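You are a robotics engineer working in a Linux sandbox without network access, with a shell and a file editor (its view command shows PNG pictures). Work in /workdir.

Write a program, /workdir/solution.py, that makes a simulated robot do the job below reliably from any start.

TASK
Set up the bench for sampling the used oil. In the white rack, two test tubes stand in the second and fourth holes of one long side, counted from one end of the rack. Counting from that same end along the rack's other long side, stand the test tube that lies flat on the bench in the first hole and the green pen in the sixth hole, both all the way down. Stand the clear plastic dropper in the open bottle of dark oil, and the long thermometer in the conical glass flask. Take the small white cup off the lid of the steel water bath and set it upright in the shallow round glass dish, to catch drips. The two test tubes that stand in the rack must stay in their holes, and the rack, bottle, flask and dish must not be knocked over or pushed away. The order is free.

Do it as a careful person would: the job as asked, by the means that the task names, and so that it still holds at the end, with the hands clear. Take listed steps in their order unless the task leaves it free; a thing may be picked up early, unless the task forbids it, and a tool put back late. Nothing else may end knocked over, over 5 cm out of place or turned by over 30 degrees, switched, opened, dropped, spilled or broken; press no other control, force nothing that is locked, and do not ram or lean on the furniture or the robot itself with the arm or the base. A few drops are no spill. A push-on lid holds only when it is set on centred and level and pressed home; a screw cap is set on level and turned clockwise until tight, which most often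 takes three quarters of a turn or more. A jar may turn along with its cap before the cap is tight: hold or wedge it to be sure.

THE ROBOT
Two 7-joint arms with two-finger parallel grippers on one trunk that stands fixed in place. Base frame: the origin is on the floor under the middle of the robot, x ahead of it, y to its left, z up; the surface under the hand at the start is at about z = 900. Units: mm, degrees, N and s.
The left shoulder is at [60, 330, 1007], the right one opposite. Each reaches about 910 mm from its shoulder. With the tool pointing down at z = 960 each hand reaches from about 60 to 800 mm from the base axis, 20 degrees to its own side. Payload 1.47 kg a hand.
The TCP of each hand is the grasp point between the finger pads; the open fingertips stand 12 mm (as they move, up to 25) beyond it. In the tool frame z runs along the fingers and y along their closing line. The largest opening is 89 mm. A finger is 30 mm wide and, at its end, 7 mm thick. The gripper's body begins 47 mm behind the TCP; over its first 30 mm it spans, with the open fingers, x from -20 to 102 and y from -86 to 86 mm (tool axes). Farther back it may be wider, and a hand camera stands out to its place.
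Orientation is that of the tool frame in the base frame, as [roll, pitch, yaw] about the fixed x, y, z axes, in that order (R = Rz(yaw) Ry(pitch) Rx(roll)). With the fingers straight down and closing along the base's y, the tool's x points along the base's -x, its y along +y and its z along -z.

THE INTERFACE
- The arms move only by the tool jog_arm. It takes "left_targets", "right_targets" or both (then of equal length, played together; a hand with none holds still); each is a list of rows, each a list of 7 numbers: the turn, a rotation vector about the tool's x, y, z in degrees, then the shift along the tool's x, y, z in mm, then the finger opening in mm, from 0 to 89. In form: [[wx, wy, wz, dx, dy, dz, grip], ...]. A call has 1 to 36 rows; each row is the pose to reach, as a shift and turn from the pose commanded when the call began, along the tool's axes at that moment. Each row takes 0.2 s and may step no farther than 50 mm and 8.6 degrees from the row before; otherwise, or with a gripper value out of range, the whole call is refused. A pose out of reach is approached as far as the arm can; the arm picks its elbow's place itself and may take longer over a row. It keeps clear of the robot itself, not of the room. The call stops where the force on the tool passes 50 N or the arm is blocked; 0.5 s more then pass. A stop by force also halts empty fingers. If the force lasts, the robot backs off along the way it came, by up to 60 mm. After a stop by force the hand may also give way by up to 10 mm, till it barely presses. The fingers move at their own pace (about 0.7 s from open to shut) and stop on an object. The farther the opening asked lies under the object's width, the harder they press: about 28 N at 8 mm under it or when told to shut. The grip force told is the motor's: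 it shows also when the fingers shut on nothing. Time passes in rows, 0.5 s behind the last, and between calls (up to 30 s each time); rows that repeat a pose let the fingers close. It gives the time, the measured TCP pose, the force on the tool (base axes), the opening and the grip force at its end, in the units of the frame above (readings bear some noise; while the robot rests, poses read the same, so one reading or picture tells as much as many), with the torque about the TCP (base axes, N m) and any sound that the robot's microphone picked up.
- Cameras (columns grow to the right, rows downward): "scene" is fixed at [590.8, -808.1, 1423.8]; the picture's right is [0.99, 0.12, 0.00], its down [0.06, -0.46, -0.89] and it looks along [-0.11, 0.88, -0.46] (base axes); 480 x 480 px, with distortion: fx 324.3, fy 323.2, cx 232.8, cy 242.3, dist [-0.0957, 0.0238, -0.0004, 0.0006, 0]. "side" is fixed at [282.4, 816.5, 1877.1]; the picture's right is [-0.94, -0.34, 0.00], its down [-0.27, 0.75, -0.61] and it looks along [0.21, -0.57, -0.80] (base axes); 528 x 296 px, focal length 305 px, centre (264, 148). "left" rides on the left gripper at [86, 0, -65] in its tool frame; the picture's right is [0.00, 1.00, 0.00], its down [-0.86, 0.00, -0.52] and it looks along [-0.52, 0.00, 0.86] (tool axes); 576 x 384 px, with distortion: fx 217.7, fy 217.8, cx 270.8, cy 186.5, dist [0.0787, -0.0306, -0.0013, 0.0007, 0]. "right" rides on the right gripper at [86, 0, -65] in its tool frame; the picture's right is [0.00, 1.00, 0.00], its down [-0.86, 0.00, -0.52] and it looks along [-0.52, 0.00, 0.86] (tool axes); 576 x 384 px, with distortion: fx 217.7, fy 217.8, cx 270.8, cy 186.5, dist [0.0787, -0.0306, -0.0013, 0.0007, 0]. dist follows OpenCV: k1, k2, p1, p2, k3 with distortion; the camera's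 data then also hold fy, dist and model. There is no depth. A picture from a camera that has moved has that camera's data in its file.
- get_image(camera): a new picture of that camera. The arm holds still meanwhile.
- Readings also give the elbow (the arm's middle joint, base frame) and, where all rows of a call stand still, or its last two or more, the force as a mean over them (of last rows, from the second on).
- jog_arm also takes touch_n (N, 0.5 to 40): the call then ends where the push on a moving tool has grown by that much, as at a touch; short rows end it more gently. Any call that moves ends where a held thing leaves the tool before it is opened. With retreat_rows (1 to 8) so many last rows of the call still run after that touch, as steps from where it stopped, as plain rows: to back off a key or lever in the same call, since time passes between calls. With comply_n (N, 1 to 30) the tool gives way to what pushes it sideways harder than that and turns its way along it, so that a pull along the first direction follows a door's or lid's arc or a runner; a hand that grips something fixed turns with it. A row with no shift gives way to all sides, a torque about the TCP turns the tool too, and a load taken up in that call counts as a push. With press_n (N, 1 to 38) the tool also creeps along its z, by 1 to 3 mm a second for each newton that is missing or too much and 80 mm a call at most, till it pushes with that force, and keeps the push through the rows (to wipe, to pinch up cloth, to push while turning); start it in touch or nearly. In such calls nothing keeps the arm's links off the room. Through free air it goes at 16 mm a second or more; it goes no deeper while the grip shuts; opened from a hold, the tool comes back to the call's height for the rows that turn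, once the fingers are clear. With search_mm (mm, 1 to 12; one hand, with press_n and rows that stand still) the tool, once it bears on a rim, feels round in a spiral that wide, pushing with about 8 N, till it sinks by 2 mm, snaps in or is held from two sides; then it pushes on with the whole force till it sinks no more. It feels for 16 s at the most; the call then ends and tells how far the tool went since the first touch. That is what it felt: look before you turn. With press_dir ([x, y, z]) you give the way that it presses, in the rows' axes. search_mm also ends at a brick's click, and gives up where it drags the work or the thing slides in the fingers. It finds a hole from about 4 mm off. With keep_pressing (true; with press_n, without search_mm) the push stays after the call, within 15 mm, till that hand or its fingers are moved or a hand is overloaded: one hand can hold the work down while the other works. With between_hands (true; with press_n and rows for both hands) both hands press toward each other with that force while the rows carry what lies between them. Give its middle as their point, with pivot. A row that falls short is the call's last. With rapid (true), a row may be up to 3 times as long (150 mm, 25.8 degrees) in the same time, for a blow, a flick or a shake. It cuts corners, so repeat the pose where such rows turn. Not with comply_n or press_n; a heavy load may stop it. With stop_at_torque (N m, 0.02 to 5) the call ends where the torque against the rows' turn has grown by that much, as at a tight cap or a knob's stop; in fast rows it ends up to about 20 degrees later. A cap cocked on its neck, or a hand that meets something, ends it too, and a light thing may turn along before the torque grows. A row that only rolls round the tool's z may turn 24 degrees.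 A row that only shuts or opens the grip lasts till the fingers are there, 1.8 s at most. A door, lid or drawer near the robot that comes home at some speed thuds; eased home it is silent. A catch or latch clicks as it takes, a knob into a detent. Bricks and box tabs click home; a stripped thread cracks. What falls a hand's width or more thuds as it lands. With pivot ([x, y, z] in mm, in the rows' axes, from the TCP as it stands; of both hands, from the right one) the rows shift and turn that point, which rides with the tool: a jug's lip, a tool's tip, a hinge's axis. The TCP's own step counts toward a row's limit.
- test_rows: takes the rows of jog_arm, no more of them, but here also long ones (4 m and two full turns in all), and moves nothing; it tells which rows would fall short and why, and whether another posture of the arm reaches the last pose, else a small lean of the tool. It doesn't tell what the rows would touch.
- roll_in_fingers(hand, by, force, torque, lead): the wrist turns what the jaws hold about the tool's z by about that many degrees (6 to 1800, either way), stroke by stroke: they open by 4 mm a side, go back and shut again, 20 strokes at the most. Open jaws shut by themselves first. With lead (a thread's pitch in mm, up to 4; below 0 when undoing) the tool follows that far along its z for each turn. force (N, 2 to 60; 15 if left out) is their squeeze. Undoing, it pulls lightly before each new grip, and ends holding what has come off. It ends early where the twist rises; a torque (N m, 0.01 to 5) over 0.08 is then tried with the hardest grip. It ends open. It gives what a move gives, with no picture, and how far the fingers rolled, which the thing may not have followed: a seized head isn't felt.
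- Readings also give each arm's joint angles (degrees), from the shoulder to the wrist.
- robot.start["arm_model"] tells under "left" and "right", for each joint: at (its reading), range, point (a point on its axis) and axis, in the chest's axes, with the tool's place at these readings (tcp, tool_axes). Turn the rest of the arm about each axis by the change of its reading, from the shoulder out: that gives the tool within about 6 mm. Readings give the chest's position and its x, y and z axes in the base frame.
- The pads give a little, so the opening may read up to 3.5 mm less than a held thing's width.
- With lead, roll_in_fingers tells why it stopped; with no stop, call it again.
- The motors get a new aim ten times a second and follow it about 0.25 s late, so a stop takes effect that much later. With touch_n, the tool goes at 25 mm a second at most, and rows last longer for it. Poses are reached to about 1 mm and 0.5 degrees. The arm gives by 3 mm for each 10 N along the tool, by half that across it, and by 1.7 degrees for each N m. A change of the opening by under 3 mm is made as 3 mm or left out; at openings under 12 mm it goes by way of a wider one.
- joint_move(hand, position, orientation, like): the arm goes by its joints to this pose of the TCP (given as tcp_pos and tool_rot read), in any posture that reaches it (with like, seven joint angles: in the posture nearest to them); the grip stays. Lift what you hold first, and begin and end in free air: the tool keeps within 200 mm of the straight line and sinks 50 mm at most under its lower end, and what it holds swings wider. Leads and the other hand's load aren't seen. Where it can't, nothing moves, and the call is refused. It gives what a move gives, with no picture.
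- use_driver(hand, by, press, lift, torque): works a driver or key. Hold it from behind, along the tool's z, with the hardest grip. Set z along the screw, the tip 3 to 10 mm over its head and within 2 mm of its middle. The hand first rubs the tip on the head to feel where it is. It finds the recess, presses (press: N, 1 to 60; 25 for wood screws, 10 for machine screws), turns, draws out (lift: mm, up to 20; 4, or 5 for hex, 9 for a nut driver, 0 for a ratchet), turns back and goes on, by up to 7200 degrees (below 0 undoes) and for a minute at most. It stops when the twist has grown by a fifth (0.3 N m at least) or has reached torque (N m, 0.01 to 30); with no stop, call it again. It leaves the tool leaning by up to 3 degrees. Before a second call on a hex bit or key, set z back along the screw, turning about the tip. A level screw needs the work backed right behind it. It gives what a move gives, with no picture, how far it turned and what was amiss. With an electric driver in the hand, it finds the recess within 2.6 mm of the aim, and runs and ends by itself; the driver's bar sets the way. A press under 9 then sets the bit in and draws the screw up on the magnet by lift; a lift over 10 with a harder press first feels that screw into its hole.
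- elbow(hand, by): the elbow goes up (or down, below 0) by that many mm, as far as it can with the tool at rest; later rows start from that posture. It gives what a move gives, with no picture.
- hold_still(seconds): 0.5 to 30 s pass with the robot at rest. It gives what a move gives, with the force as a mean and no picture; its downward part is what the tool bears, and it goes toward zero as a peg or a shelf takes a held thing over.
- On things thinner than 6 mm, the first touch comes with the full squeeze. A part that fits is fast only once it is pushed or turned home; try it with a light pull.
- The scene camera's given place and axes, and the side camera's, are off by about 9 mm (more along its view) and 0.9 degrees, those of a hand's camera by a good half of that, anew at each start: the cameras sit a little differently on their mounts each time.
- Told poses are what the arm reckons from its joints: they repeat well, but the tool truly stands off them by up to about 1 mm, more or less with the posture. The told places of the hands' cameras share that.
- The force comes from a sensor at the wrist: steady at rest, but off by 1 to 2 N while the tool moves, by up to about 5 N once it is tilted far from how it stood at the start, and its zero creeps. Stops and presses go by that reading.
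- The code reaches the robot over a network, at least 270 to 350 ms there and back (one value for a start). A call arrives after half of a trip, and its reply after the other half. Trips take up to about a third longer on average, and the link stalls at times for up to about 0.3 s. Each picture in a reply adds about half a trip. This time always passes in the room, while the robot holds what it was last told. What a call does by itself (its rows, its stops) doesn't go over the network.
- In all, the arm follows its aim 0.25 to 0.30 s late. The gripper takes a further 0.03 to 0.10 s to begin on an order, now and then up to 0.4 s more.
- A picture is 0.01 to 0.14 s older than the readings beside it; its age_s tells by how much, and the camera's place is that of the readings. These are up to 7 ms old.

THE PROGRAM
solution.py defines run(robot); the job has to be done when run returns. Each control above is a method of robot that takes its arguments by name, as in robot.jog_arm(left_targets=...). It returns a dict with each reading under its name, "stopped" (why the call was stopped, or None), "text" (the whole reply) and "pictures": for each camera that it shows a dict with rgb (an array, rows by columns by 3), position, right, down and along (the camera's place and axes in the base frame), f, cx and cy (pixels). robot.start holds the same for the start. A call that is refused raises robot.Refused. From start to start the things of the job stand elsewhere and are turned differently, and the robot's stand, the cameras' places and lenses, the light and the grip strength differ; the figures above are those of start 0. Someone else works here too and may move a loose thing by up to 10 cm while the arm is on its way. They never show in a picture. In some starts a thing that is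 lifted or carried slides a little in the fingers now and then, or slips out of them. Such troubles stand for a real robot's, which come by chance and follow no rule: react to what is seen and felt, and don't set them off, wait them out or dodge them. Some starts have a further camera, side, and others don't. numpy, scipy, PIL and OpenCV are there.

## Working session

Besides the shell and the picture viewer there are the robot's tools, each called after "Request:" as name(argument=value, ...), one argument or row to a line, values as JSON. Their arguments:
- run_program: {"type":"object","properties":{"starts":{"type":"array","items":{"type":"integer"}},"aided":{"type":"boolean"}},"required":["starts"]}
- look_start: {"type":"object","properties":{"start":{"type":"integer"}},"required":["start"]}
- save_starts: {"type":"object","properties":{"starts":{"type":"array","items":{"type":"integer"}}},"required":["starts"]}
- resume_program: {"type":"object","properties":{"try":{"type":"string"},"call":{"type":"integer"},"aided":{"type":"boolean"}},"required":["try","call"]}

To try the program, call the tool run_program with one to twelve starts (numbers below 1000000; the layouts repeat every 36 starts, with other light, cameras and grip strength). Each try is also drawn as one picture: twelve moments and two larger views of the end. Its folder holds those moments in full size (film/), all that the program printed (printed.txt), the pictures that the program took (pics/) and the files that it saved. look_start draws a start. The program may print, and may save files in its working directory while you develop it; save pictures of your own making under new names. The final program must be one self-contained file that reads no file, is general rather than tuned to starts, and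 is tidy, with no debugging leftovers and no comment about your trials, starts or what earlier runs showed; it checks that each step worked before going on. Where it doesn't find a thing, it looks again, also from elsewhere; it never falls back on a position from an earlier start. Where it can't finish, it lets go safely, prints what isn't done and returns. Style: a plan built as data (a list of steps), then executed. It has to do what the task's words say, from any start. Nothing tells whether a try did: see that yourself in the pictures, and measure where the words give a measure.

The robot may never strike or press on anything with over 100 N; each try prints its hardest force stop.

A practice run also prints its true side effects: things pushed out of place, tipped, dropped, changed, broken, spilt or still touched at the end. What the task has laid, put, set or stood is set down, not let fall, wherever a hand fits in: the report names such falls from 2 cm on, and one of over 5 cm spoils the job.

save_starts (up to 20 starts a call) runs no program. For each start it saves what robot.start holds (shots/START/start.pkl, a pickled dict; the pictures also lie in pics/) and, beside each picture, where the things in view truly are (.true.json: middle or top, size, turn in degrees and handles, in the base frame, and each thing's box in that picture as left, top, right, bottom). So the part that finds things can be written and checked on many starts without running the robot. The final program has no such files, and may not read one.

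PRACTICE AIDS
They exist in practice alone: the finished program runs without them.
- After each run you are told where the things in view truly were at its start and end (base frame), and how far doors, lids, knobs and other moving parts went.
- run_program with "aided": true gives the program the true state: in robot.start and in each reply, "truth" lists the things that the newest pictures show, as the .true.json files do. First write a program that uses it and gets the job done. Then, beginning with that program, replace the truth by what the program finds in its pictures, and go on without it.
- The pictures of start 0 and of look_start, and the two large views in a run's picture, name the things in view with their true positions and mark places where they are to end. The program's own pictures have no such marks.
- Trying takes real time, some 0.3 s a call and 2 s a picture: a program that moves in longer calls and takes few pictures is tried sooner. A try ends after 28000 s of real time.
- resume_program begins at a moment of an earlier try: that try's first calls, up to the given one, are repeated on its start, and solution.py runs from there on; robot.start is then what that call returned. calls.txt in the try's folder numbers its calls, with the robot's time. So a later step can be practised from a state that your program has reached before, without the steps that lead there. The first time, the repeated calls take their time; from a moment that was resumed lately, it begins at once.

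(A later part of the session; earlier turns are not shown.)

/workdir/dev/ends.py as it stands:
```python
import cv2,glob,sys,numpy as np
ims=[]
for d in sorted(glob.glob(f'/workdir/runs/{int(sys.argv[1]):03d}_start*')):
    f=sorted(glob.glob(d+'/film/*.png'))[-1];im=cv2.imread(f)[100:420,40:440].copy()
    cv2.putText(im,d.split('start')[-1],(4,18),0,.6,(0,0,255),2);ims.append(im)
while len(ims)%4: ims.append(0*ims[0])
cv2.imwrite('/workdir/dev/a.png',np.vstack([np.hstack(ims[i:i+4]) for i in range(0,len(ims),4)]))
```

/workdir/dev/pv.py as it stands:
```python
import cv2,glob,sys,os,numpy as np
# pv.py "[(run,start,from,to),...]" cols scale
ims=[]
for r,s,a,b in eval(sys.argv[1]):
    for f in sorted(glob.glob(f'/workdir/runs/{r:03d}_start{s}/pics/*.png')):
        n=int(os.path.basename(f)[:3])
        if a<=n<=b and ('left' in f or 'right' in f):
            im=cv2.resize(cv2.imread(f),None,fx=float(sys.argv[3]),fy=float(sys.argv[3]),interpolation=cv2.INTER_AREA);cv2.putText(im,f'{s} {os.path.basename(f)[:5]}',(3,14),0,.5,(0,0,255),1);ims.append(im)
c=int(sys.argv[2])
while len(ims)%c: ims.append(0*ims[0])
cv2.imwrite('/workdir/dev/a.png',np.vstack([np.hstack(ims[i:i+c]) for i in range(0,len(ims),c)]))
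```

Request:
run_program(
  starts=[529,531,534,608,506,507,508,509,510,511,512,513],
)

```text
start 529: the program ran to its end; ended at 622 s after 328 calls; force stops 0; side effects: none; picture: runs/025_start529/film.png
truly, at the start (base frame, mm): pen middle [617.0, -47.0, 905.0], turned -125.0 degrees; rk top [720.0, -86.0, 904.0], turned -166.0 degrees; dropper middle [431.0, -301.0, 907.0], turned -68.0 degrees; used engine oil bottle middle [564.0, -299.0, 966.0], turned 132.0 degrees; lab thermometer middle [416.0, 25.0, 905.0], turned 98.0 degrees; conical flask middle [702.0, -372.0, 972.0], turned 151.0 degrees; test tube middle [637.0, 98.0, 908.0], turned 147.0 degrees; rk top [867.0, -51.0, 904.0], turned -166.0 degrees; small white cup middle [569.0, 585.0, 1198.0], turned -90.0 degrees; petri dish middle [410.0, 346.0, 907.0], turned -90.0 degrees; test tube middle [847.0, -85.0, 979.0], turned 67.0 degrees; test tube middle [789.0, -99.0, 979.0], turned 68.0 degrees; warming bath return hose middle [673.0, 280.0, 1283.0]; steel bath lid middle [565.0, 410.0, 1207.0], turned -90.0 degrees
truly, at the end (base frame, mm): pen middle [717.0, -91.0, 975.0], turned 55.0 degrees; rk top [720.0, -86.0, 904.0], turned -167.0 degrees; dropper middle [566.0, -297.0, 981.0], turned -29.0 degrees; used engine oil bottle middle [564.0, -299.0, 966.0], turned 132.0 degrees; lab thermometer middle [709.0, -364.0, 1054.0], turned 58.0 degrees; conical flask middle [702.0, -372.0, 972.0], turned 151.0 degrees; test tube middle [868.0, -46.0, 979.0], turned 38.0 degrees; rk top [867.0, -51.0, 904.0], turned -167.0 degrees; small white cup middle [412.0, 347.0, 915.0], turned 165.0 degrees; petri dish middle [410.0, 346.0, 907.0], turned -90.0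 degrees; test tube middle [848.0, -85.0, 979.0], turned 67.0 degrees; test tube middle [789.0, -99.0, 979.0], turned 67.0 degrees
truly, parts that move: centrifuge lid turns from 0 (shut) to 100 (open) degrees: -0 at the start, -0 to -0 on the way, -0 at the end; centrifuge speed knob turns from 0 (shut) to 270 (open) degrees: 0 at the start, 0 to 0 on the way, 0 at the end; centrifuge power button slides from 0 (shut) to 2 (open) mm: -0 at the start, -0 to -0 on the way, -0 at the end; rotameter valve turns from 0 (shut) to 270 (open) degrees: 0 at the start, 0 to 0 on the way, 0 at the end; air pump knob turns from 0 (shut) to 270 (open) degrees: 0 at the start, 0 to 0 on the way, 0 at the end; upper boss wing screw turns from 0 (shut) to 180 (open) degrees: 0 at the start, 0 to 0 on the way, 0 at the end; warming bath socket flap turns from 0 (shut) to 115 (open) degrees: 28.3 at the start, 28.3 to 28.3 on the way, 28.3 at the end; spare socket flap turns from 0 (shut) to 115 (open) degrees: -0 at the start, -0 to -0 on the way, -0 at the end

start 531: the program ran to its end; ended at 640 s after 331 calls; force stops 0; side effects: none; picture: runs/025_start531/film.png
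truly, at the start (base frame, mm): pen middle [378.0, -243.0, 905.0], turned 161.0 degrees; rk top [771.0, -234.0, 904.0], turned -115.0 degrees; dropper middle [481.0, -60.0, 907.0], turned -92.0 degrees; used engine oil bottle middle [472.0, -433.0, 966.0], turned 140.0 degrees; lab thermometer middle [390.0, -35.0, 905.0], turned 96.0 degrees; conical flask middle [717.0, -342.0, 972.0], turned 156.0 degrees; test tube middle [729.0, 89.0, 908.0], turned -17.0 degrees; rk top [835.0, -97.0, 904.0], turned -115.0 degrees; small white cup middle [570.0, 585.0, 1198.0], turned -90.0 degrees; petri dish middle [361.0, 213.0, 907.0], turned 83.0 degrees; test tube middle [850.0, -134.0, 979.0], turned 119.0 degrees; test tube middle [825.0, -188.0, 979.0], turned 119.0 degrees; warming bath return hose middle [673.0, 280.0, 1283.0]; steel bath lid middle [565.0, 410.0, 1207.0], turned -90.0 degrees
truly, at the end (base frame, mm): pen middle [779.0, -230.0, 974.0], turned -166.0 degrees; rk top [772.0, -234.0, 904.0], turned -115.0 degrees; dropper middle [471.0, -433.0, 981.0], turned -53.0 degrees; used engine oil bottle middle [472.0, -433.0, 966.0], turned 140.0 degrees; lab thermometer middle [726.0, -348.0, 1053.0], turned -27.0 degrees; conical flask middle [717.0, -342.0, 972.0], turned 156.0 degrees; test tube middle [831.0, -93.0, 978.0], turned 137.0 degrees; small white cup middle [360.0, 210.0, 915.0], turned -96.0 degrees; petri dish middle [361.0, 213.0, 907.0], turned 83.0 degrees; test tube middle [851.0, -134.0, 979.0], turned 119.0 degrees; test tube middle [825.0, -188.0, 979.0], turned 119.0 degrees
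truly, parts that move: rotameter valve turns from 0 (shut) to 270 (open) degrees: 0 at the start, 0 to 0 on the way, 0 at the end; centrifuge speed knob turns from 0 (shut) to 270 (open) degrees: 0 at the start, 0 to 0 on the way, 0 at the end; centrifuge lid turns from 0 (shut) to 100 (open) degrees: -0 at the start, -0 to -0 on the way, -0 at the end; warming bath socket flap turns from 0 (shut) to 115 (open) degrees: 28.3 at the start, 28.3 to 28.3 on the way, 28.3 at the end; spare socket flap turns from 0 (shut) to 115 (open) degrees: -0 at the start, -0 to -0 on the way, -0 at the end; centrifuge power button slides from 0 (shut) to 2 (open) mm: -0 at the start, -0 to -0 on the way, -0 at the end; upper boss thumb screw turns from 0 (shut) to 180 (open) degrees: -0 at the start, -0 to -0 on the way, -0 at the end; upper boss wing screw turns from 0 (shut) to 180 (open) degrees: 0 at the start, 0 to 0 on the way, 0 at the end

start 534: the program ran to its end; ended at 658 s after 338 calls; force stops 0; side effects: none; picture: runs/025_start534/film.png
truly, at the start (base frame, mm): pen middle [628.0, -18.0, 905.0], turned 142.0 degrees; rk top [858.0, -158.0, 904.0], turned -53.0 degrees; dropper middle [553.0, -308.0, 907.0], turned 133.0 degrees; used engine oil bottle middle [813.0, -263.0, 966.0], turned -92.0 degrees; lab thermometer middle [508.0, -30.0, 905.0], turned -90.0 degrees; conical flask middle [850.0, -389.0, 972.0], turned 15.0 degrees; test tube middle [702.0, 80.0, 908.0], turned 0.0 degrees; rk top [768.0, -37.0, 904.0], turned -53.0 degrees; small white cup middle [670.0, 635.0, 1198.0], turned -90.0 degrees; petri dish middle [492.0, 354.0, 908.0], turned 87.0 degrees; test tube middle [807.0, -41.0, 979.0], turned -179.0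 degrees; test tube middle [843.0, -90.0, 979.0], turned -179.0 degrees
truly, at the end (base frame, mm): pen middle [865.0, -158.0, 974.0], turned -173.0 degrees; rk top [858.0, -158.0, 904.0], turned -53.0 degrees; dropper middle [810.0, -262.0, 981.0], turned -9.0 degrees; used engine oil bottle middle [813.0, -263.0, 966.0], turned -92.0 degrees; lab thermometer middle [846.0, -379.0, 1054.0], turned 109.0 degrees; conical flask middle [850.0, -389.0, 972.0], turned 15.0 degrees; test tube middle [762.0, -38.0, 979.0], turned -178.0 degrees; rk top [768.0, -37.0, 904.0], turned -53.0 degrees; small white cup middle [489.0, 353.0, 916.0], turned -106.0 degrees; petri dish middle [492.0, 354.0, 908.0], turned 87.0 degrees; test tube middle [807.0, -41.0, 979.0], turned -179.0 degrees; test tube middle [843.0, -90.0, 979.0], turned -179.0 degrees
truly, parts that move: warming bath switch turns from -10 (shut) to 10 (open) degrees: 10 at the start, 10 to 10 on the way, 10 at the end; warming bath temperature knob turns from 0 (shut) to 270 (open) degrees: 98 at the start, 98 to 98 on the way, 98 at the end; rotameter valve turns from 0 (shut) to 270 (open) degrees: 0 at the start, 0 to 0 on the way, 0 at the end; air pump knob turns from 0 (shut) to 270 (open) degrees: 0 at the start, 0 to 0 on the way, 0 at the end; centrifuge speed knob turns from 0 (shut) to 270 (open) degrees: 0 at the start, 0 to 0 on the way, 0 at the end; centrifuge lid turns from 0 (shut) to 100 (open) degrees: -0 at the start, -0 to -0 on the way, -0 at the end; centrifuge power button slides from 0 (shut) to 2 (open) mm: -0 at the start, -0 to -0 on the way, -0 at the end; warming bath socket flap turns from 0 (shut) to 115 (open) degrees: 28.3 at the start, 28.3 to 28.3 on the way, 28.3 at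 the end

start 608: the program ran to its end; ended at 683 s after 347 calls; force stops 0; side effects: none; picture: runs/025_start608/film.png
truly, at the start (base frame, mm): pen middle [371.0, -470.0, 905.0], turned 42.0 degrees; rk top [413.0, -655.0, 904.0], turned -130.0 degrees; dropper middle [190.0, -747.0, 907.0], turned 136.0 degrees; used engine oil bottle middle [243.0, -617.0, 966.0], turned 90.0 degrees; lab thermometer middle [155.0, -511.0, 905.0], turned 53.0 degrees; conical flask middle [279.0, -881.0, 972.0], turned -43.0 degrees; test tube middle [588.0, -411.0, 908.0], turned -44.0 degrees; rk top [509.0, -539.0, 904.0], turned -130.0 degrees; small white cup middle [887.0, -60.0, 1198.0], turned -135.0 degrees; petri dish middle [630.0, -67.0, 907.0], turned 170.0 degrees; test tube middle [514.0, -578.0, 979.0], turned 104.0 degrees; test tube middle [476.0, -625.0, 979.0], turned 104.0 degrees
truly, at the end (base frame, mm): pen middle [412.0, -647.0, 975.0], turned -89.0 degrees; rk top [413.0, -655.0, 904.0], turned -130.0 degrees; dropper middle [242.0, -618.0, 981.0], turned 42.0 degrees; used engine oil bottle middle [243.0, -617.0, 966.0], turned 90.0 degrees; lab thermometer middle [289.0, -877.0, 1053.0], turned 28.0 degrees; conical flask middle [279.0, -881.0, 972.0], turned -43.0 degrees; test tube middle [507.0, -534.0, 979.0], turned 105.0 degrees; rk top [509.0, -539.0, 904.0], turned -130.0 degrees; small white cup middle [627.0, -71.0, 915.0], turned -157.0 degrees; petri dish middle [630.0, -67.0, 907.0], turned 171.0 degrees; test tube middle [514.0, -578.0, 979.0], turned 104.0 degrees; test tube middle [476.0, -624.0, 979.0], turned 104.0 degrees
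truly, parts that move: rotameter valve turns from 0 (shut) to 270 (open) degrees: 0 at the start, 0 to 0 on the way, 0 at the end; air pump knob turns from 0 (shut) to 270 (open) degrees: 0 at the start, 0 to 0 on the way, 0 at the end; centrifuge lid turns from 0 (shut) to 100 (open) degrees: -0 at the start, -0 to -0 on the way, -0 at the end; centrifuge speed knob turns from 0 (shut) to 270 (open) degrees: 0 at the start, 0 to 0 on the way, 0 at the end; centrifuge power button slides from 0 (shut) to 2 (open) mm: -0 at the start, -0 to -0 on the way, -0 at the end; warming bath socket flap turns from 0 (shut) to 115 (open) degrees: 28.3 at the start, 28.3 to 28.3 on the way, 28.3 at the end; warming bath switch turns from -10 (shut) to 10 (open) degrees: 10 at the start, 10 to 10 on the way, 10 at the end; warming bath temperature knob turns from 0 (shut) to 270 (open) degrees: 98 at the start, 98 to 98 on the way, 98 at the end

start 506: the program ran to its end; ended at 616 s after 335 calls; force stops 0; side effects: none; picture: runs/025_start506/film.png
truly, at the start (base frame, mm): pen middle [656.0, -339.0, 905.0], turned 77.0 degrees; rk top [740.0, -149.0, 904.0], turned -147.0 degrees; dropper middle [480.0, -227.0, 907.0], turned -90.0 degrees; used engine oil bottle middle [578.0, -373.0, 966.0], turned -146.0 degrees; lab thermometer middle [408.0, -203.0, 905.0], turned 72.0 degrees; conical flask middle [620.0, -175.0, 972.0], turned 5.0 degrees; test tube middle [611.0, -8.0, 908.0], turned -80.0 degrees; rk top [867.0, -67.0, 904.0], turned -147.0 degrees; small white cup middle [619.0, 635.0, 1198.0], turned -90.0 degrees; petri dish middle [433.0, 209.0, 907.0], turned 30.0 degrees; test tube middle [860.0, -105.0, 979.0], turned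 87.0 degrees; test tube middle [809.0, -138.0, 979.0], turned 87.0 degrees; warming bath return hose middle [723.0, 330.0, 1283.0]; steel bath lid middle [615.0, 460.0, 1207.0], turned -90.0 degrees
truly, at the end (base frame, mm): pen middle [741.0, -139.0, 974.0], turned -106.0 degrees; rk top [740.0, -149.0, 904.0], turned -147.0 degrees; dropper middle [576.0, -374.0, 981.0], turned 48.0 degrees; used engine oil bottle middle [578.0, -373.0, 966.0], turned -146.0 degrees; lab thermometer middle [616.0, -165.0, 1054.0], turned 123.0 degrees; conical flask middle [620.0, -175.0, 972.0], turned 4.0 degrees; test tube middle [867.0, -64.0, 979.0], turned 10.0 degrees; small white cup middle [431.0, 206.0, 915.0], turned -91.0 degrees; petri dish middle [433.0, 209.0, 907.0], turned 30.0 degrees; test tube middle [860.0, -105.0, 979.0], turned 87.0 degrees; test tube middle [809.0, -138.0, 979.0], turned 87.0 degrees
truly, parts that move: warming bath socket flap turns from 0 (shut) to 115 (open) degrees: 28.3 at the start, 28.3 to 28.3 on the way, 28.3 at the end; warming bath temperature knob turns from 0 (shut) to 270 (open) degrees: 98 at the start, 98 to 98 on the way, 98 at the end; rotameter valve turns from 0 (shut) to 270 (open) degrees: 0 at the start, 0 to 0 on the way, 0 at the end; air pump knob turns from 0 (shut) to 270 (open) degrees: 0 at the start, 0 to 0 on the way, 0 at the end; centrifuge speed knob turns from 0 (shut) to 270 (open) degrees: 0 at the start, 0 to 0 on the way, 0 at the end; centrifuge lid turns from 0 (shut) to 100 (open) degrees: -0 at the start, -0 to -0 on the way, -0 at the end; centrifuge power button slides from 0 (shut) to 2 (open) mm: -0 at the start, -0 to -0 on the way, -0 at the end; spare socket flap turns from 0 (shut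) to 115 (open) degrees: -0 at the start, -0 to -0 on the way, -0 at the end

start 507: the program ran to its end; ended at 546 s after 300 calls; force stops 0; side effects: none; picture: runs/025_start507/film.png
truly, at the start (base frame, mm): pen middle [564.0, -157.0, 905.0], turned 117.0 degrees; rk top [687.0, -174.0, 904.0], turned -150.0 degrees; dropper middle [402.0, -141.0, 907.0], turned -17.0 degrees; used engine oil bottle middle [608.0, -403.0, 966.0], turned -100.0 degrees; lab thermometer middle [369.0, -337.0, 905.0], turned 78.0 degrees; conical flask middle [843.0, -363.0, 972.0], turned -136.0 degrees; test tube middle [490.0, -20.0, 908.0], turned 137.0 degrees; rk top [817.0, -98.0, 904.0], turned -150.0 degrees; small white cup middle [569.0, 585.0, 1198.0], turned -90.0 degrees; petri dish middle [427.0, 144.0, 907.0], turned -72.0 degrees; test tube middle [809.0, -137.0, 979.0], turned 84.0 degrees; test tube middle [756.0, -167.0, 979.0], turned 84.0 degrees; warming bath return hose middle [673.0, 280.0, 1283.0]; steel bath lid middle [565.0, 410.0, 1207.0], turned -90.0 degrees; warming bath cord middle [892.0, 67.0, 1148.0]
truly, at the end (base frame, mm): pen middle [684.0, -177.0, 975.0], turned 36.0 degrees; rk top [687.0, -174.0, 904.0], turned -150.0 degrees; dropper middle [606.0, -400.0, 981.0], turned -26.0 degrees; used engine oil bottle middle [608.0, -403.0, 966.0], turned -99.0 degrees; lab thermometer middle [854.0, -363.0, 1053.0], turned 3.0 degrees; conical flask middle [843.0, -363.0, 972.0], turned -136.0 degrees; test tube middle [812.0, -95.0, 979.0], turned 161.0 degrees; rk top [817.0, -98.0, 904.0], turned -150.0 degrees; small white cup middle [427.0, 144.0, 915.0], turned -121.0 degrees; petri dish middle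 [427.0, 144.0, 907.0], turned -72.0 degrees; test tube middle [809.0, -137.0, 979.0], turned 84.0 degrees; test tube middle [756.0, -167.0, 979.0], turned 84.0 degrees
truly, parts that move: warming bath switch turns from -10 (shut) to 10 (open) degrees: 10 at the start, 10 to 10 on the way, 10 at the end; warming bath socket flap turns from 0 (shut) to 115 (open) degrees: 28.3 at the start, 28.3 to 28.3 on the way, 28.3 at the end; warming bath temperature knob turns from 0 (shut) to 270 (open) degrees: 98 at the start, 98 to 98 on the way, 98 at the end; rotameter valve turns from 0 (shut) to 270 (open) degrees: 0 at the start, 0 to 0 on the way, 0 at the end; centrifuge lid turns from 0 (shut) to 100 (open) degrees: -0 at the start, -0 to -0 on the way, -0 at the end; centrifuge speed knob turns from 0 (shut) to 270 (open) degrees: 0 at the start, 0 to 0 on the way, 0 at the end; centrifuge power button slides from 0 (shut) to 2 (open) mm: -0 at the start, -0 to -0 on the way, -0 at the end; spare socket flap turns from 0 (shut) to 115 (open) degrees: -0 at the start, -0 to -0 on the way, -0 at the end

start 508: the program ran to its end; ended at 533 s after 286 calls; force stops 0; side effects: none; picture: runs/025_start508/film.png
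truly, at the start (base frame, mm): pen middle [566.0, -175.0, 905.0], turned -77.0 degrees; rk top [679.0, -198.0, 904.0], turned -81.0 degrees; dropper middle [451.0, -408.0, 907.0], turned -22.0 degrees; used engine oil bottle middle [464.0, -264.0, 966.0], turned -95.0 degrees; lab thermometer middle [351.0, -30.0, 905.0], turned -102.0 degrees; conical flask middle [809.0, -242.0, 972.0], turned -64.0 degrees; test tube middle [538.0, -38.0, 908.0], turned -32.0 degrees; rk top [657.0, -49.0, 904.0], turned -81.0 degrees; small white cup middle [570.0, 585.0, 1198.0], turned -90.0 degrees; petri dish middle [360.0, 411.0, 907.0], turned 87.0 degrees; test tube middle [690.0, -71.0, 979.0], turned 153.0 degrees; test tube middle [699.0, -131.0, 979.0], turned 153.0 degrees; warming bath return hose middle [673.0, 280.0, 1283.0]; steel bath lid middle [565.0, 410.0, 1207.0], turned -90.0 degrees
truly, at the end (base frame, mm): pen middle [672.0, -193.0, 974.0], turned -26.0 degrees; rk top [680.0, -198.0, 904.0], turned -82.0 degrees; dropper middle [462.0, -266.0, 981.0], turned 68.0 degrees; used engine oil bottle middle [464.0, -264.0, 966.0], turned -95.0 degrees; lab thermometer middle [801.0, -235.0, 1053.0], turned 137.0 degrees; conical flask middle [809.0, -242.0, 972.0], turned -64.0 degrees; test tube middle [653.0, -47.0, 979.0], turned 125.0 degrees; small white cup middle [360.0, 413.0, 915.0], turned 135.0 degrees; petri dish middle [360.0, 411.0, 907.0], turned 87.0 degrees; test tube middle [690.0, -71.0, 979.0], turned 153.0 degrees; test tube middle [699.0, -131.0, 979.0], turned 152.0 degrees; air pump knob middle [418.0, 753.0, 1004.0], turned to 0.0 degrees (shut 0.0, open 270.0)
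truly, parts that move: warming bath switch turns from -10 (shut) to 10 (open) degrees: 10 at the start, 10 to 10 on the way, 10 at the end; rotameter valve turns from 0 (shut) to 270 (open) degrees: 0 at the start, 0 to 0 on the way, 0 at the end; centre boss thumb screw turns from 0 (shut) to 180 (open) degrees: -0 at the start, -0 to -0 on the way, -0 at the end; centrifuge speed knob turns from 0 (shut) to 270 (open) degrees: 0 at the start, 0 to 0 on the way, 0 at the end; centrifuge lid turns from 0 (shut) to 100 (open) degrees: -0 at the start, -0 to -0 on the way, -0 at the end; warming bath socket flap turns from 0 (shut) to 115 (open) degrees: 28.3 at the start, 28.3 to 28.3 on the way, 28.3 at the end; spare socket flap turns from 0 (shut) to 115 (open) degrees: -0 at the start, -0 to -0 on the way, -0 at the end; centrifuge power button slides from 0 (shut) to 2 (open) mm: -0 at the start, -0 to -0 on the way, -0 at the end

start 509: the program ran to its end; ended at 579 s after 325 calls; force stops 0; side effects: none; picture: runs/025_start509/film.png
truly, at the start (base frame, mm): pen middle [518.0, -212.0, 905.0], turned -120.0 degrees; rk top [766.0, -187.0, 904.0], turned -26.0 degrees; dropper middle [450.0, -367.0, 907.0], turned -69.0 degrees; used engine oil bottle middle [421.0, -239.0, 966.0], turned -179.0 degrees; lab thermometer middle [354.0, -122.0, 905.0], turned 93.0 degrees; conical flask middle [806.0, -317.0, 972.0], turned -121.0 degrees; test tube middle [525.0, 25.0, 908.0], turned 99.0 degrees; rk top [630.0, -122.0, 904.0], turned -26.0 degrees; small white cup middle [569.0, 585.0, 1198.0], turned -90.0 degrees; petri dish middle [412.0, 121.0, 907.0], turned 165.0 degrees; test tube middle [667.0, -107.0, 979.0],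 turned -152.0 degrees; test tube middle [721.0, -133.0, 979.0], turned -152.0 degrees; warming bath return hose middle [673.0, 280.0, 1283.0]; steel bath lid middle [565.0, 410.0, 1207.0], turned -90.0 degrees
truly, at the end (base frame, mm): pen middle [757.0, -191.0, 974.0], turned 29.0 degrees; rk top [766.0, -187.0, 904.0], turned -26.0 degrees; dropper middle [420.0, -236.0, 981.0], turned -41.0 degrees; used engine oil bottle middle [421.0, -239.0, 966.0], turned -178.0 degrees; lab thermometer middle [796.0, -322.0, 1053.0], turned -148.0 degrees; conical flask middle [806.0, -317.0, 972.0], turned -121.0 degrees; test tube middle [629.0, -119.0, 979.0], turned 44.0 degrees; rk top [630.0, -122.0, 904.0], turned -26.0 degrees; small white cup middle [408.0, 125.0, 915.0], turned -121.0 degrees; petri dish middle [412.0, 121.0, 907.0], turned 165.0 degrees; test tube middle [666.0, -107.0, 979.0], turned -151.0 degrees; test tube middle [721.0, -133.0, 979.0], turned -153.0 degrees
truly, parts that move: warming bath socket flap turns from 0 (shut) to 115 (open) degrees: 28.3 at the start, 28.3 to 28.3 on the way, 28.3 at the end; rotameter valve turns from 0 (shut) to 270 (open) degrees: 0 at the start, 0 to 0 on the way, 0 at the end; air pump knob turns from 0 (shut) to 270 (open) degrees: 0 at the start, 0 to 0 on the way, 0 at the end; centrifuge speed knob turns from 0 (shut) to 270 (open) degrees: 0 at the start, 0 to 0 on the way, 0 at the end; centrifuge lid turns from 0 (shut) to 100 (open) degrees: -0 at the start, -0 to -0 on the way, -0 at the end; centrifuge power button slides from 0 (shut) to 2 (open) mm: -0 at the start, -0 to -0 on the way, -0 at the end; upper boss thumb screw turns from 0 (shut) to 180 (open) degrees: -0 at the start, -0 to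 -0 on the way, -0 at the end; upper boss wing screw turns from 0 (shut) to 180 (open) degrees: 0 at the start, 0 to 0 on the way, 0 at the end

start 510: the program ran to its end; ended at 561 s after 312 calls; force stops 0; side effects: none; picture: runs/025_start510/film.png
truly, at the start (base frame, mm): pen middle [401.0, -312.0, 905.0], turned -115.0 degrees; rk top [710.0, -79.0, 904.0], turned -145.0 degrees; dropper middle [565.0, -98.0, 907.0], turned -11.0 degrees; used engine oil bottle middle [563.0, -289.0, 966.0], turned 56.0 degrees; lab thermometer middle [450.0, -33.0, 905.0], turned -87.0 degrees; conical flask middle [713.0, -276.0, 972.0], turned 99.0 degrees; test tube middle [549.0, -3.0, 908.0], turned -133.0 degrees; rk top [834.0, 7.0, 904.0], turned -145.0 degrees; small white cup middle [620.0, 685.0, 1198.0], turned -90.0 degrees; petri dish middle [523.0, 248.0, 907.0], turned -19.0 degrees; test tube middle [828.0, -32.0, 979.0], turned 89.0 degrees; test tube middle [779.0, -66.0, 979.0], turned 89.0 degrees
truly, at the end (base frame, mm): pen middle [706.0, -81.0, 975.0], turned 52.0 degrees; rk top [710.0, -79.0, 904.0], turned -145.0 degrees; dropper middle [566.0, -288.0, 981.0], turned -38.0 degrees; used engine oil bottle middle [563.0, -289.0, 966.0], turned 56.0 degrees; lab thermometer middle [716.0, -266.0, 1054.0], turned 78.0 degrees; conical flask middle [713.0, -276.0, 972.0], turned 99.0 degrees; test tube middle [829.0, 10.0, 979.0], turned 148.0 degrees; rk top [834.0, 7.0, 904.0], turned -145.0 degrees; small white cup middle [521.0, 246.0, 915.0], turned -107.0 degrees; petri dish middle [523.0, 248.0, 907.0], turned -19.0 degrees; test tube middle [828.0, -32.0, 979.0], turned 89.0 degrees; test tube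 middle [779.0, -66.0, 979.0], turned 89.0 degrees
truly, parts that move: warming bath switch turns from -10 (shut) to 10 (open) degrees: 10 at the start, 10 to 10 on the way, 10 at the end; warming bath socket flap turns from 0 (shut) to 115 (open) degrees: 28.3 at the start, 28.3 to 28.3 on the way, 28.3 at the end; warming bath temperature knob turns from 0 (shut) to 270 (open) degrees: 98 at the start, 98 to 98 on the way, 98 at the end; rotameter valve turns from 0 (shut) to 270 (open) degrees: 0 at the start, 0 to 0 on the way, 0 at the end; air pump knob turns from 0 (shut) to 270 (open) degrees: 0 at the start, 0 to 0 on the way, 0 at the end; centrifuge speed knob turns from 0 (shut) to 270 (open) degrees: 0 at the start, 0 to 0 on the way, 0 at the end; centrifuge lid turns from 0 (shut) to 100 (open) degrees: -0 at the start, -0 to -0 on the way, -0 at the end; centrifuge power button slides from 0 (shut) to 2 (open) mm: -0 at the start, -0 to -0 on the way, -0 at the end

start 511: the program ran to its end; ended at 604 s after 329 calls; force stops 0; side effects: none; picture: runs/025_start511/film.png
truly, at the start (base frame, mm): pen middle [648.0, -206.0, 905.0], turned 111.0 degrees; rk top [902.0, -199.0, 904.0], turned -40.0 degrees; dropper middle [555.0, -172.0, 907.0], turned -107.0 degrees; used engine oil bottle middle [651.0, -340.0, 966.0], turned 135.0 degrees; lab thermometer middle [461.0, -239.0, 905.0], turned -88.0 degrees; conical flask middle [803.0, -331.0, 972.0], turned 116.0 degrees; test tube middle [640.0, 3.0, 908.0], turned -73.0 degrees; rk top [787.0, -102.0, 904.0], turned -40.0 degrees; small white cup middle [670.0, 635.0, 1198.0], turned -90.0 degrees; petri dish middle [545.0, 163.0, 907.0], turned 33.0 degrees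; test tube middle [826.0, -97.0, 979.0], turned -166.0 degrees; test tube middle [872.0, -136.0, 979.0], turned -166.0 degrees
truly, at the end (base frame, mm): pen middle [894.0, -200.0, 974.0], turned -15.0 degrees; rk top [902.0, -199.0, 904.0], turned -40.0 degrees; dropper middle [648.0, -340.0, 981.0], turned 24.0 degrees; used engine oil bottle middle [651.0, -340.0, 966.0], turned 135.0 degrees; lab thermometer middle [802.0, -321.0, 1054.0], turned 101.0 degrees; conical flask middle [803.0, -331.0, 972.0], turned 116.0 degrees; test tube middle [786.0, -98.0, 979.0], turned 56.0 degrees; rk top [787.0, -102.0, 904.0], turned -40.0 degrees; small white cup middle [545.0, 163.0, 915.0], turned -151.0 degrees; petri dish middle [545.0, 163.0, 907.0], turned 33.0 degrees; test tube middle [826.0, -97.0, 979.0], turned -166.0 degrees; test tube middle [872.0, -136.0, 979.0], turned -166.0 degrees
truly, parts that move: warming bath switch turns from -10 (shut) to 10 (open) degrees: 10 at the start, 10 to 10 on the way, 10 at the end; warming bath temperature knob turns from 0 (shut) to 270 (open) degrees: 98 at the start, 98 to 98 on the way, 98 at the end; rotameter valve turns from 0 (shut) to 270 (open) degrees: 0 at the start, 0 to 0 on the way, 0 at the end; air pump knob turns from 0 (shut) to 270 (open) degrees: 0 at the start, 0 to 0 on the way, 0 at the end; warming bath socket flap turns from 0 (shut) to 115 (open) degrees: 28.3 at the start, 28.3 to 28.3 on the way, 28.3 at the end; centrifuge lid turns from 0 (shut) to 100 (open) degrees: -0 at the start, -0 to -0 on the way, -0 at the end; centrifuge speed knob turns from 0 (shut) to 270 (open) degrees: 0 at the start, 0 to 0 on the way, 0 at the end; centrifuge power button slides from 0 (shut) to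 2 (open) mm: -0 at the start, -0 to -0 on the way, -0 at the end

start 512: the program ran to its end; ended at 590 s after 306 calls; force stops 0; side effects: none; picture: runs/025_start512/film.png
truly, at the start (base frame, mm): pen middle [570.0, -153.0, 905.0], turned -162.0 degrees; rk top [750.0, -68.0, 904.0], turned -83.0 degrees; dropper middle [419.0, -413.0, 907.0], turned -107.0 degrees; used engine oil bottle middle [535.0, -346.0, 966.0], turned -16.0 degrees; lab thermometer middle [425.0, -24.0, 905.0], turned 96.0 degrees; conical flask middle [848.0, -206.0, 972.0], turned 83.0 degrees; test tube middle [662.0, 133.0, 908.0], turned -98.0 degrees; rk top [732.0, 82.0, 904.0], turned -83.0 degrees; small white cup middle [619.0, 635.0, 1198.0], turned -90.0 degrees; petri dish middle [435.0, 413.0, 907.0], turned 102.0 degrees; test tube middle [764.0, 59.0, 979.0], turned 151.0 degrees; test tube middle [771.0, -1.0, 979.0], turned 151.0 degrees; warming bath return hose middle [723.0, 330.0, 1283.0]; steel bath lid middle [615.0, 460.0, 1207.0], turned -90.0 degrees
truly, at the end (base frame, mm): pen middle [743.0, -71.0, 975.0], turned 10.0 degrees; rk top [750.0, -68.0, 904.0], turned -83.0 degrees; dropper middle [533.0, -349.0, 981.0], turned 55.0 degrees; used engine oil bottle middle [535.0, -346.0, 966.0], turned -16.0 degrees; lab thermometer middle [857.0, -213.0, 1053.0], turned -39.0 degrees; conical flask middle [848.0, -206.0, 972.0], turned 83.0 degrees; test tube middle [727.0, 78.0, 979.0], turned -143.0 degrees; rk top [732.0, 82.0, 904.0], turned -83.0 degrees; small white cup middle [434.0, 415.0, 915.0], turned 150.0 degrees; petri dish middle [435.0, 413.0, 907.0], turned 102.0 degrees; test tube middle [764.0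, 59.0, 979.0], turned 151.0 degrees; test tube middle [771.0, -1.0, 979.0], turned 151.0 degrees
truly, parts that move: rotameter valve turns from 0 (shut) to 270 (open) degrees: 0 at the start, 0 to 0 on the way, 0 at the end; air pump knob turns from 0 (shut) to 270 (open) degrees: 0 at the start, 0 to 0 on the way, 0 at the end; centrifuge speed knob turns from 0 (shut) to 270 (open) degrees: 0 at the start, 0 to 0 on the way, 0 at the end; centrifuge power button slides from 0 (shut) to 2 (open) mm: -0 at the start, -0 to -0 on the way, -0 at the end; centrifuge lid turns from 0 (shut) to 100 (open) degrees: -0 at the start, -0 to -0 on the way, -0 at the end; warming bath socket flap turns from 0 (shut) to 115 (open) degrees: 28.3 at the start, 28.3 to 28.3 on the way, 28.3 at the end; warming bath switch turns from -10 (shut) to 10 (open) degrees: 10 at the start, 10 to 10 on the way, 10 at the end; centre boss wing screw turns from 0 (shut) to 180 (open) degrees: 0 at the start, 0 to 0 on the way, 0 at the end

start 513: the program ran to its end; ended at 523 s after 292 calls; force stops 0; side effects: none; picture: runs/025_start513/film.png
truly, at the start (base frame, mm): pen middle [685.0, -320.0, 905.0], turned -13.0 degrees; rk top [573.0, -233.0, 904.0], turned -82.0 degrees; dropper middle [438.0, -375.0, 907.0], turned -87.0 degrees; used engine oil bottle middle [512.0, -361.0, 966.0], turned 152.0 degrees; lab thermometer middle [370.0, 4.0, 905.0], turned 76.0 degrees; conical flask middle [770.0, -201.0, 972.0], turned 138.0 degrees; test tube middle [530.0, 80.0, 908.0], turned -124.0 degrees; rk top [551.0, -84.0, 904.0], turned -82.0 degrees; small white cup middle [570.0, 635.0, 1198.0], turned -90.0 degrees; petri dish middle [380.0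, 270.0, 907.0], turned -163.0 degrees; test tube middle [584.0, -106.0, 979.0], turned 152.0 degrees; test tube middle [593.0, -166.0, 979.0], turned 153.0 degrees; warming bath return hose middle [673.0, 330.0, 1283.0]
truly, at the end (base frame, mm): pen middle [579.0, -236.0, 974.0], turned 143.0 degrees; rk top [573.0, -233.0, 904.0], turned -82.0 degrees; dropper middle [510.0, -359.0, 981.0], turned -87.0 degrees; used engine oil bottle middle [512.0, -361.0, 966.0], turned 152.0 degrees; lab thermometer middle [764.0, -210.0, 1054.0], turned -123.0 degrees; conical flask middle [770.0, -201.0, 972.0], turned 138.0 degrees; test tube middle [553.0, -81.0, 979.0], turned 34.0 degrees; rk top [551.0, -84.0, 904.0], turned -82.0 degrees; small white cup middle [377.0, 269.0, 915.0], turned -75.0 degrees; petri dish middle [380.0, 270.0, 907.0], turned -163.0 degrees; test tube middle [584.0, -106.0, 979.0], turned 152.0 degrees; test tube middle [593.0, -166.0, 979.0], turned 153.0 degrees
truly, parts that move: warming bath switch turns from -10 (shut) to 10 (open) degrees: 10 at the start, 10 to 10 on the way, 10 at the end; warming bath temperature knob turns from 0 (shut) to 270 (open) degrees: 98 at the start, 98 to 98 on the way, 98 at the end; rotameter valve turns from 0 (shut) to 270 (open) degrees: 0 at the start, 0 to 0 on the way, 0 at the end; air pump knob turns from 0 (shut) to 270 (open) degrees: 0 at the start, 0 to 0 on the way, 0 at the end; centrifuge speed knob turns from 0 (shut) to 270 (open) degrees: 0 at the start, 0 to 0 on the way, 0 at the end; centrifuge lid turns from 0 (shut) to 100 (open) degrees: -0 at the start, -0 to -0 on the way, -0 at the end; centrifuge power button slides from 0 (shut) to 2 (open) mm: -0 at the start, -0 to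 -0 on the way, -0 at the end; warming bath socket flap turns from 0 (shut) to 115 (open) degrees: 28.3 at the start, 28.3 to 28.3 on the way, 28.3 at the end
```

```bash
cd /workdir; cp solution.py dev/bak/solution_v3.py; cp -r parts dev/bak/ctx10_v3; for d in runs/025_*; do echo "$d printed:$(wc -c < $d/printed.txt) $(grep hold_still $d/calls.txt | tr '\n' ';')"; done; cat runs/025_start529/printed.txt | head; python dev/ends.py 25
```

```text
runs/025_start506 printed:0 
runs/025_start507 printed:0 
runs/025_start508 printed:0 
runs/025_start509 printed:0 
runs/025_start510 printed:0 
runs/025_start511 printed:0 
runs/025_start512 printed:0 
runs/025_start513 printed:0 
runs/025_start529 printed:0 
runs/025_start531 printed:0 
runs/025_start534 printed:0 
runs/025_start608 printed:0 233 461.9 s hold_still;297 582.6 s hold_still;
```

View /workdir/dev/a.png

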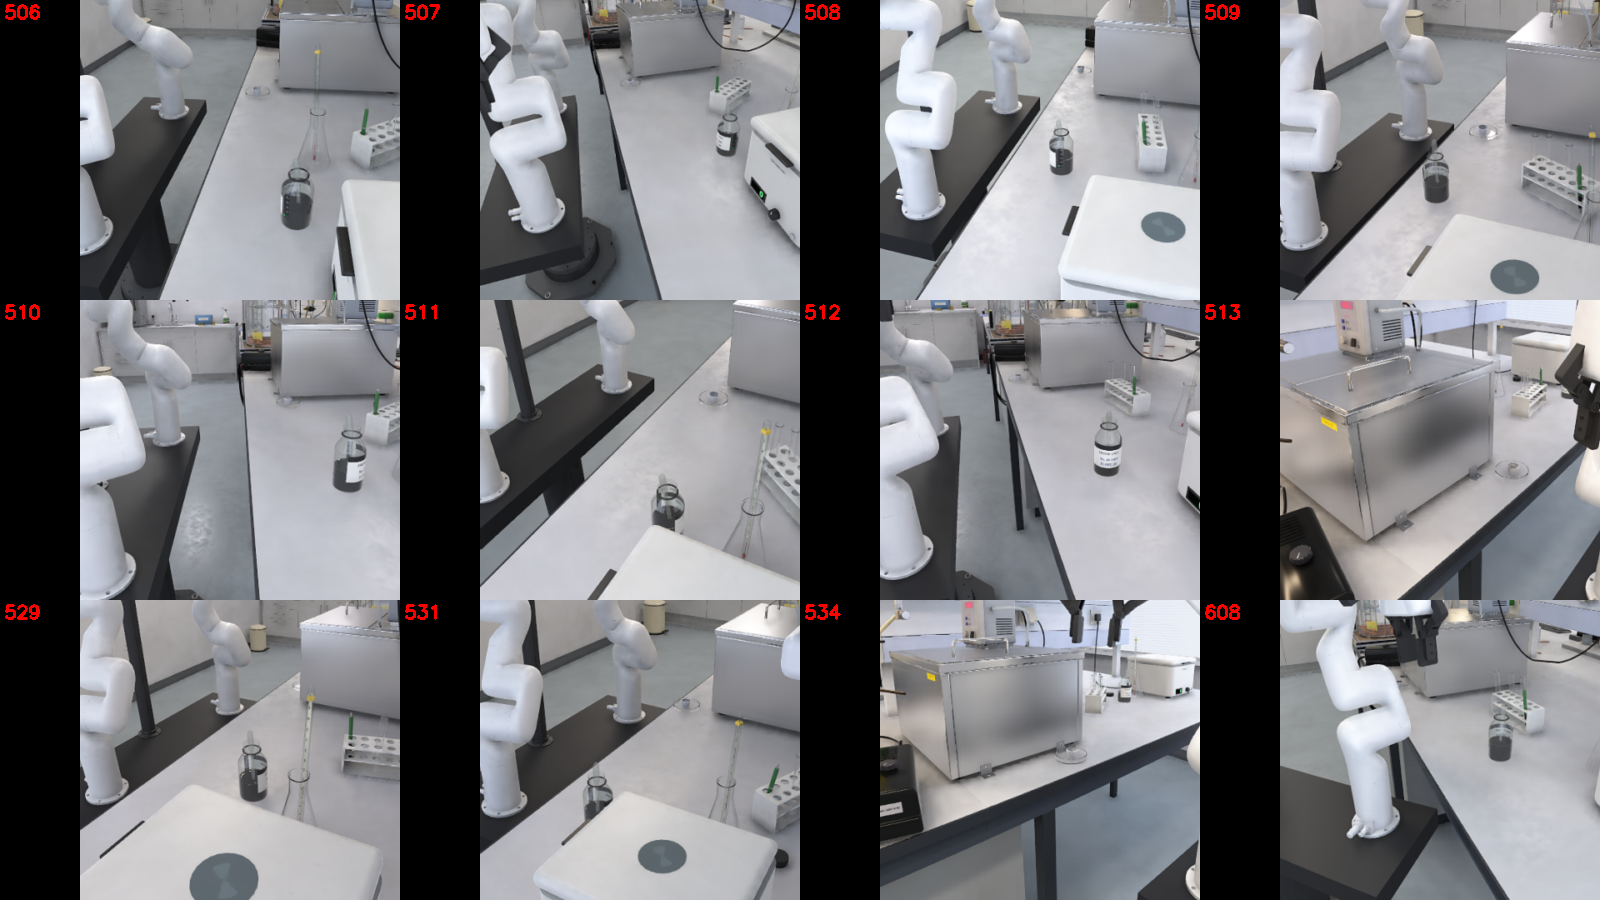

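```bash
cd /workdir; sed -n '218,246p;286,308p' runs/025_start608/calls.txt | tr '\n' ';'; echo; paste <(grep get_image runs/025_start608/calls.txt | cut -d' ' -f1) <(ls runs/025_start608/pics | grep png | grep -v ^000) | tr '\n' ' '
```

```text
218 431.2 s joint_move;219 432.9 s joint_move;220 435.3 s joint_move;221 436.9 s joint_move;222 437.3 s get_image;223 446.2 s jog_arm;224 448.1 s joint_move;225 449.7 s joint_move;226 450.1 s get_image;227 451.9 s jog_arm;228 452.3 s get_image;229 453.8 s jog_arm;230 457.0 s jog_arm;231 458.6 s jog_arm;232 459.9 s jog_arm;233 461.9 s hold_still;234 464.9 s joint_move;235 466.4 s joint_move;236 467.9 s joint_move;237 469.5 s joint_move;238 471.7 s joint_move;239 474.0 s joint_move;240 475.4 s joint_move;241 478.1 s jog_arm;242 480.7 s jog_arm;243 482.5 s jog_arm;244 485.3 s jog_arm;245 488.4 s jog_arm;246 490.3 s joint_move;286 565.2 s joint_move;287 567.0 s joint_move;288 568.9 s joint_move;289 570.7 s joint_move;290 572.5 s joint_move;291 573.9 s joint_move;292 575.6 s joint_move;293 576.0 s get_image;294 578.1 s joint_move;295 579.8 s joint_move;296 580.7 s joint_move;297 582.6 s hold_still;298 584.6 s jog_arm;299 586.5 s joint_move;300 588.0 s joint_move;301 588.5 s get_image;302 590.7 s joint_move;303 592.5 s joint_move;304 593.7 s joint_move;305 594.1 s get_image;306 597.5 s joint_move;307 599.0 s joint_move;308 599.5 s get_image;
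6	008_left.png 9	011_left.png 12	015_left.png 21	027_right.png 25	032_right.png 28	035_right.png 32	041_right.png 35	044_right.png 39	049_right.png 41	052_right.png 47	059_right.png 52	066_right.png 60	076_right.png 73	092_left.png 75	095_left.png 88	111_right.png 93	117_right.png 95	119_right.png 111	138_right.png 113	140_right.png 122	150_right.png 126	155_right.png 137	167_right.png 142	173_right.png 145	176_right.png 147	178_right.png 154	186_right.png 157	189_right.png 165	198_right.png 168	201_right.png 175	209_right.png 177	211_right.png 193	229_right.png 195	231_right.png 205	242_right.png 209	246_right.png 217	255_right.png 222	260_right.png 226	265_right.png 228	267_right.png 248	288_right.png 250	290_right.png 259	300_right.png 261	302_right.png 268	310_right.png 273	315_right.png 279	321_right.png 281	324_right.png 293	336_right.png 301	345_right.png 305	349_right.png 308	352_right.png 315	360_right.png 317	362_right.png 328	373_right.png 332	377_right.png 340	386_right.png 
```

```bash
cd /workdir; python dev/pv.py "[(25,608,260,386)]" 5 0.6
```

```text
(no output)
```

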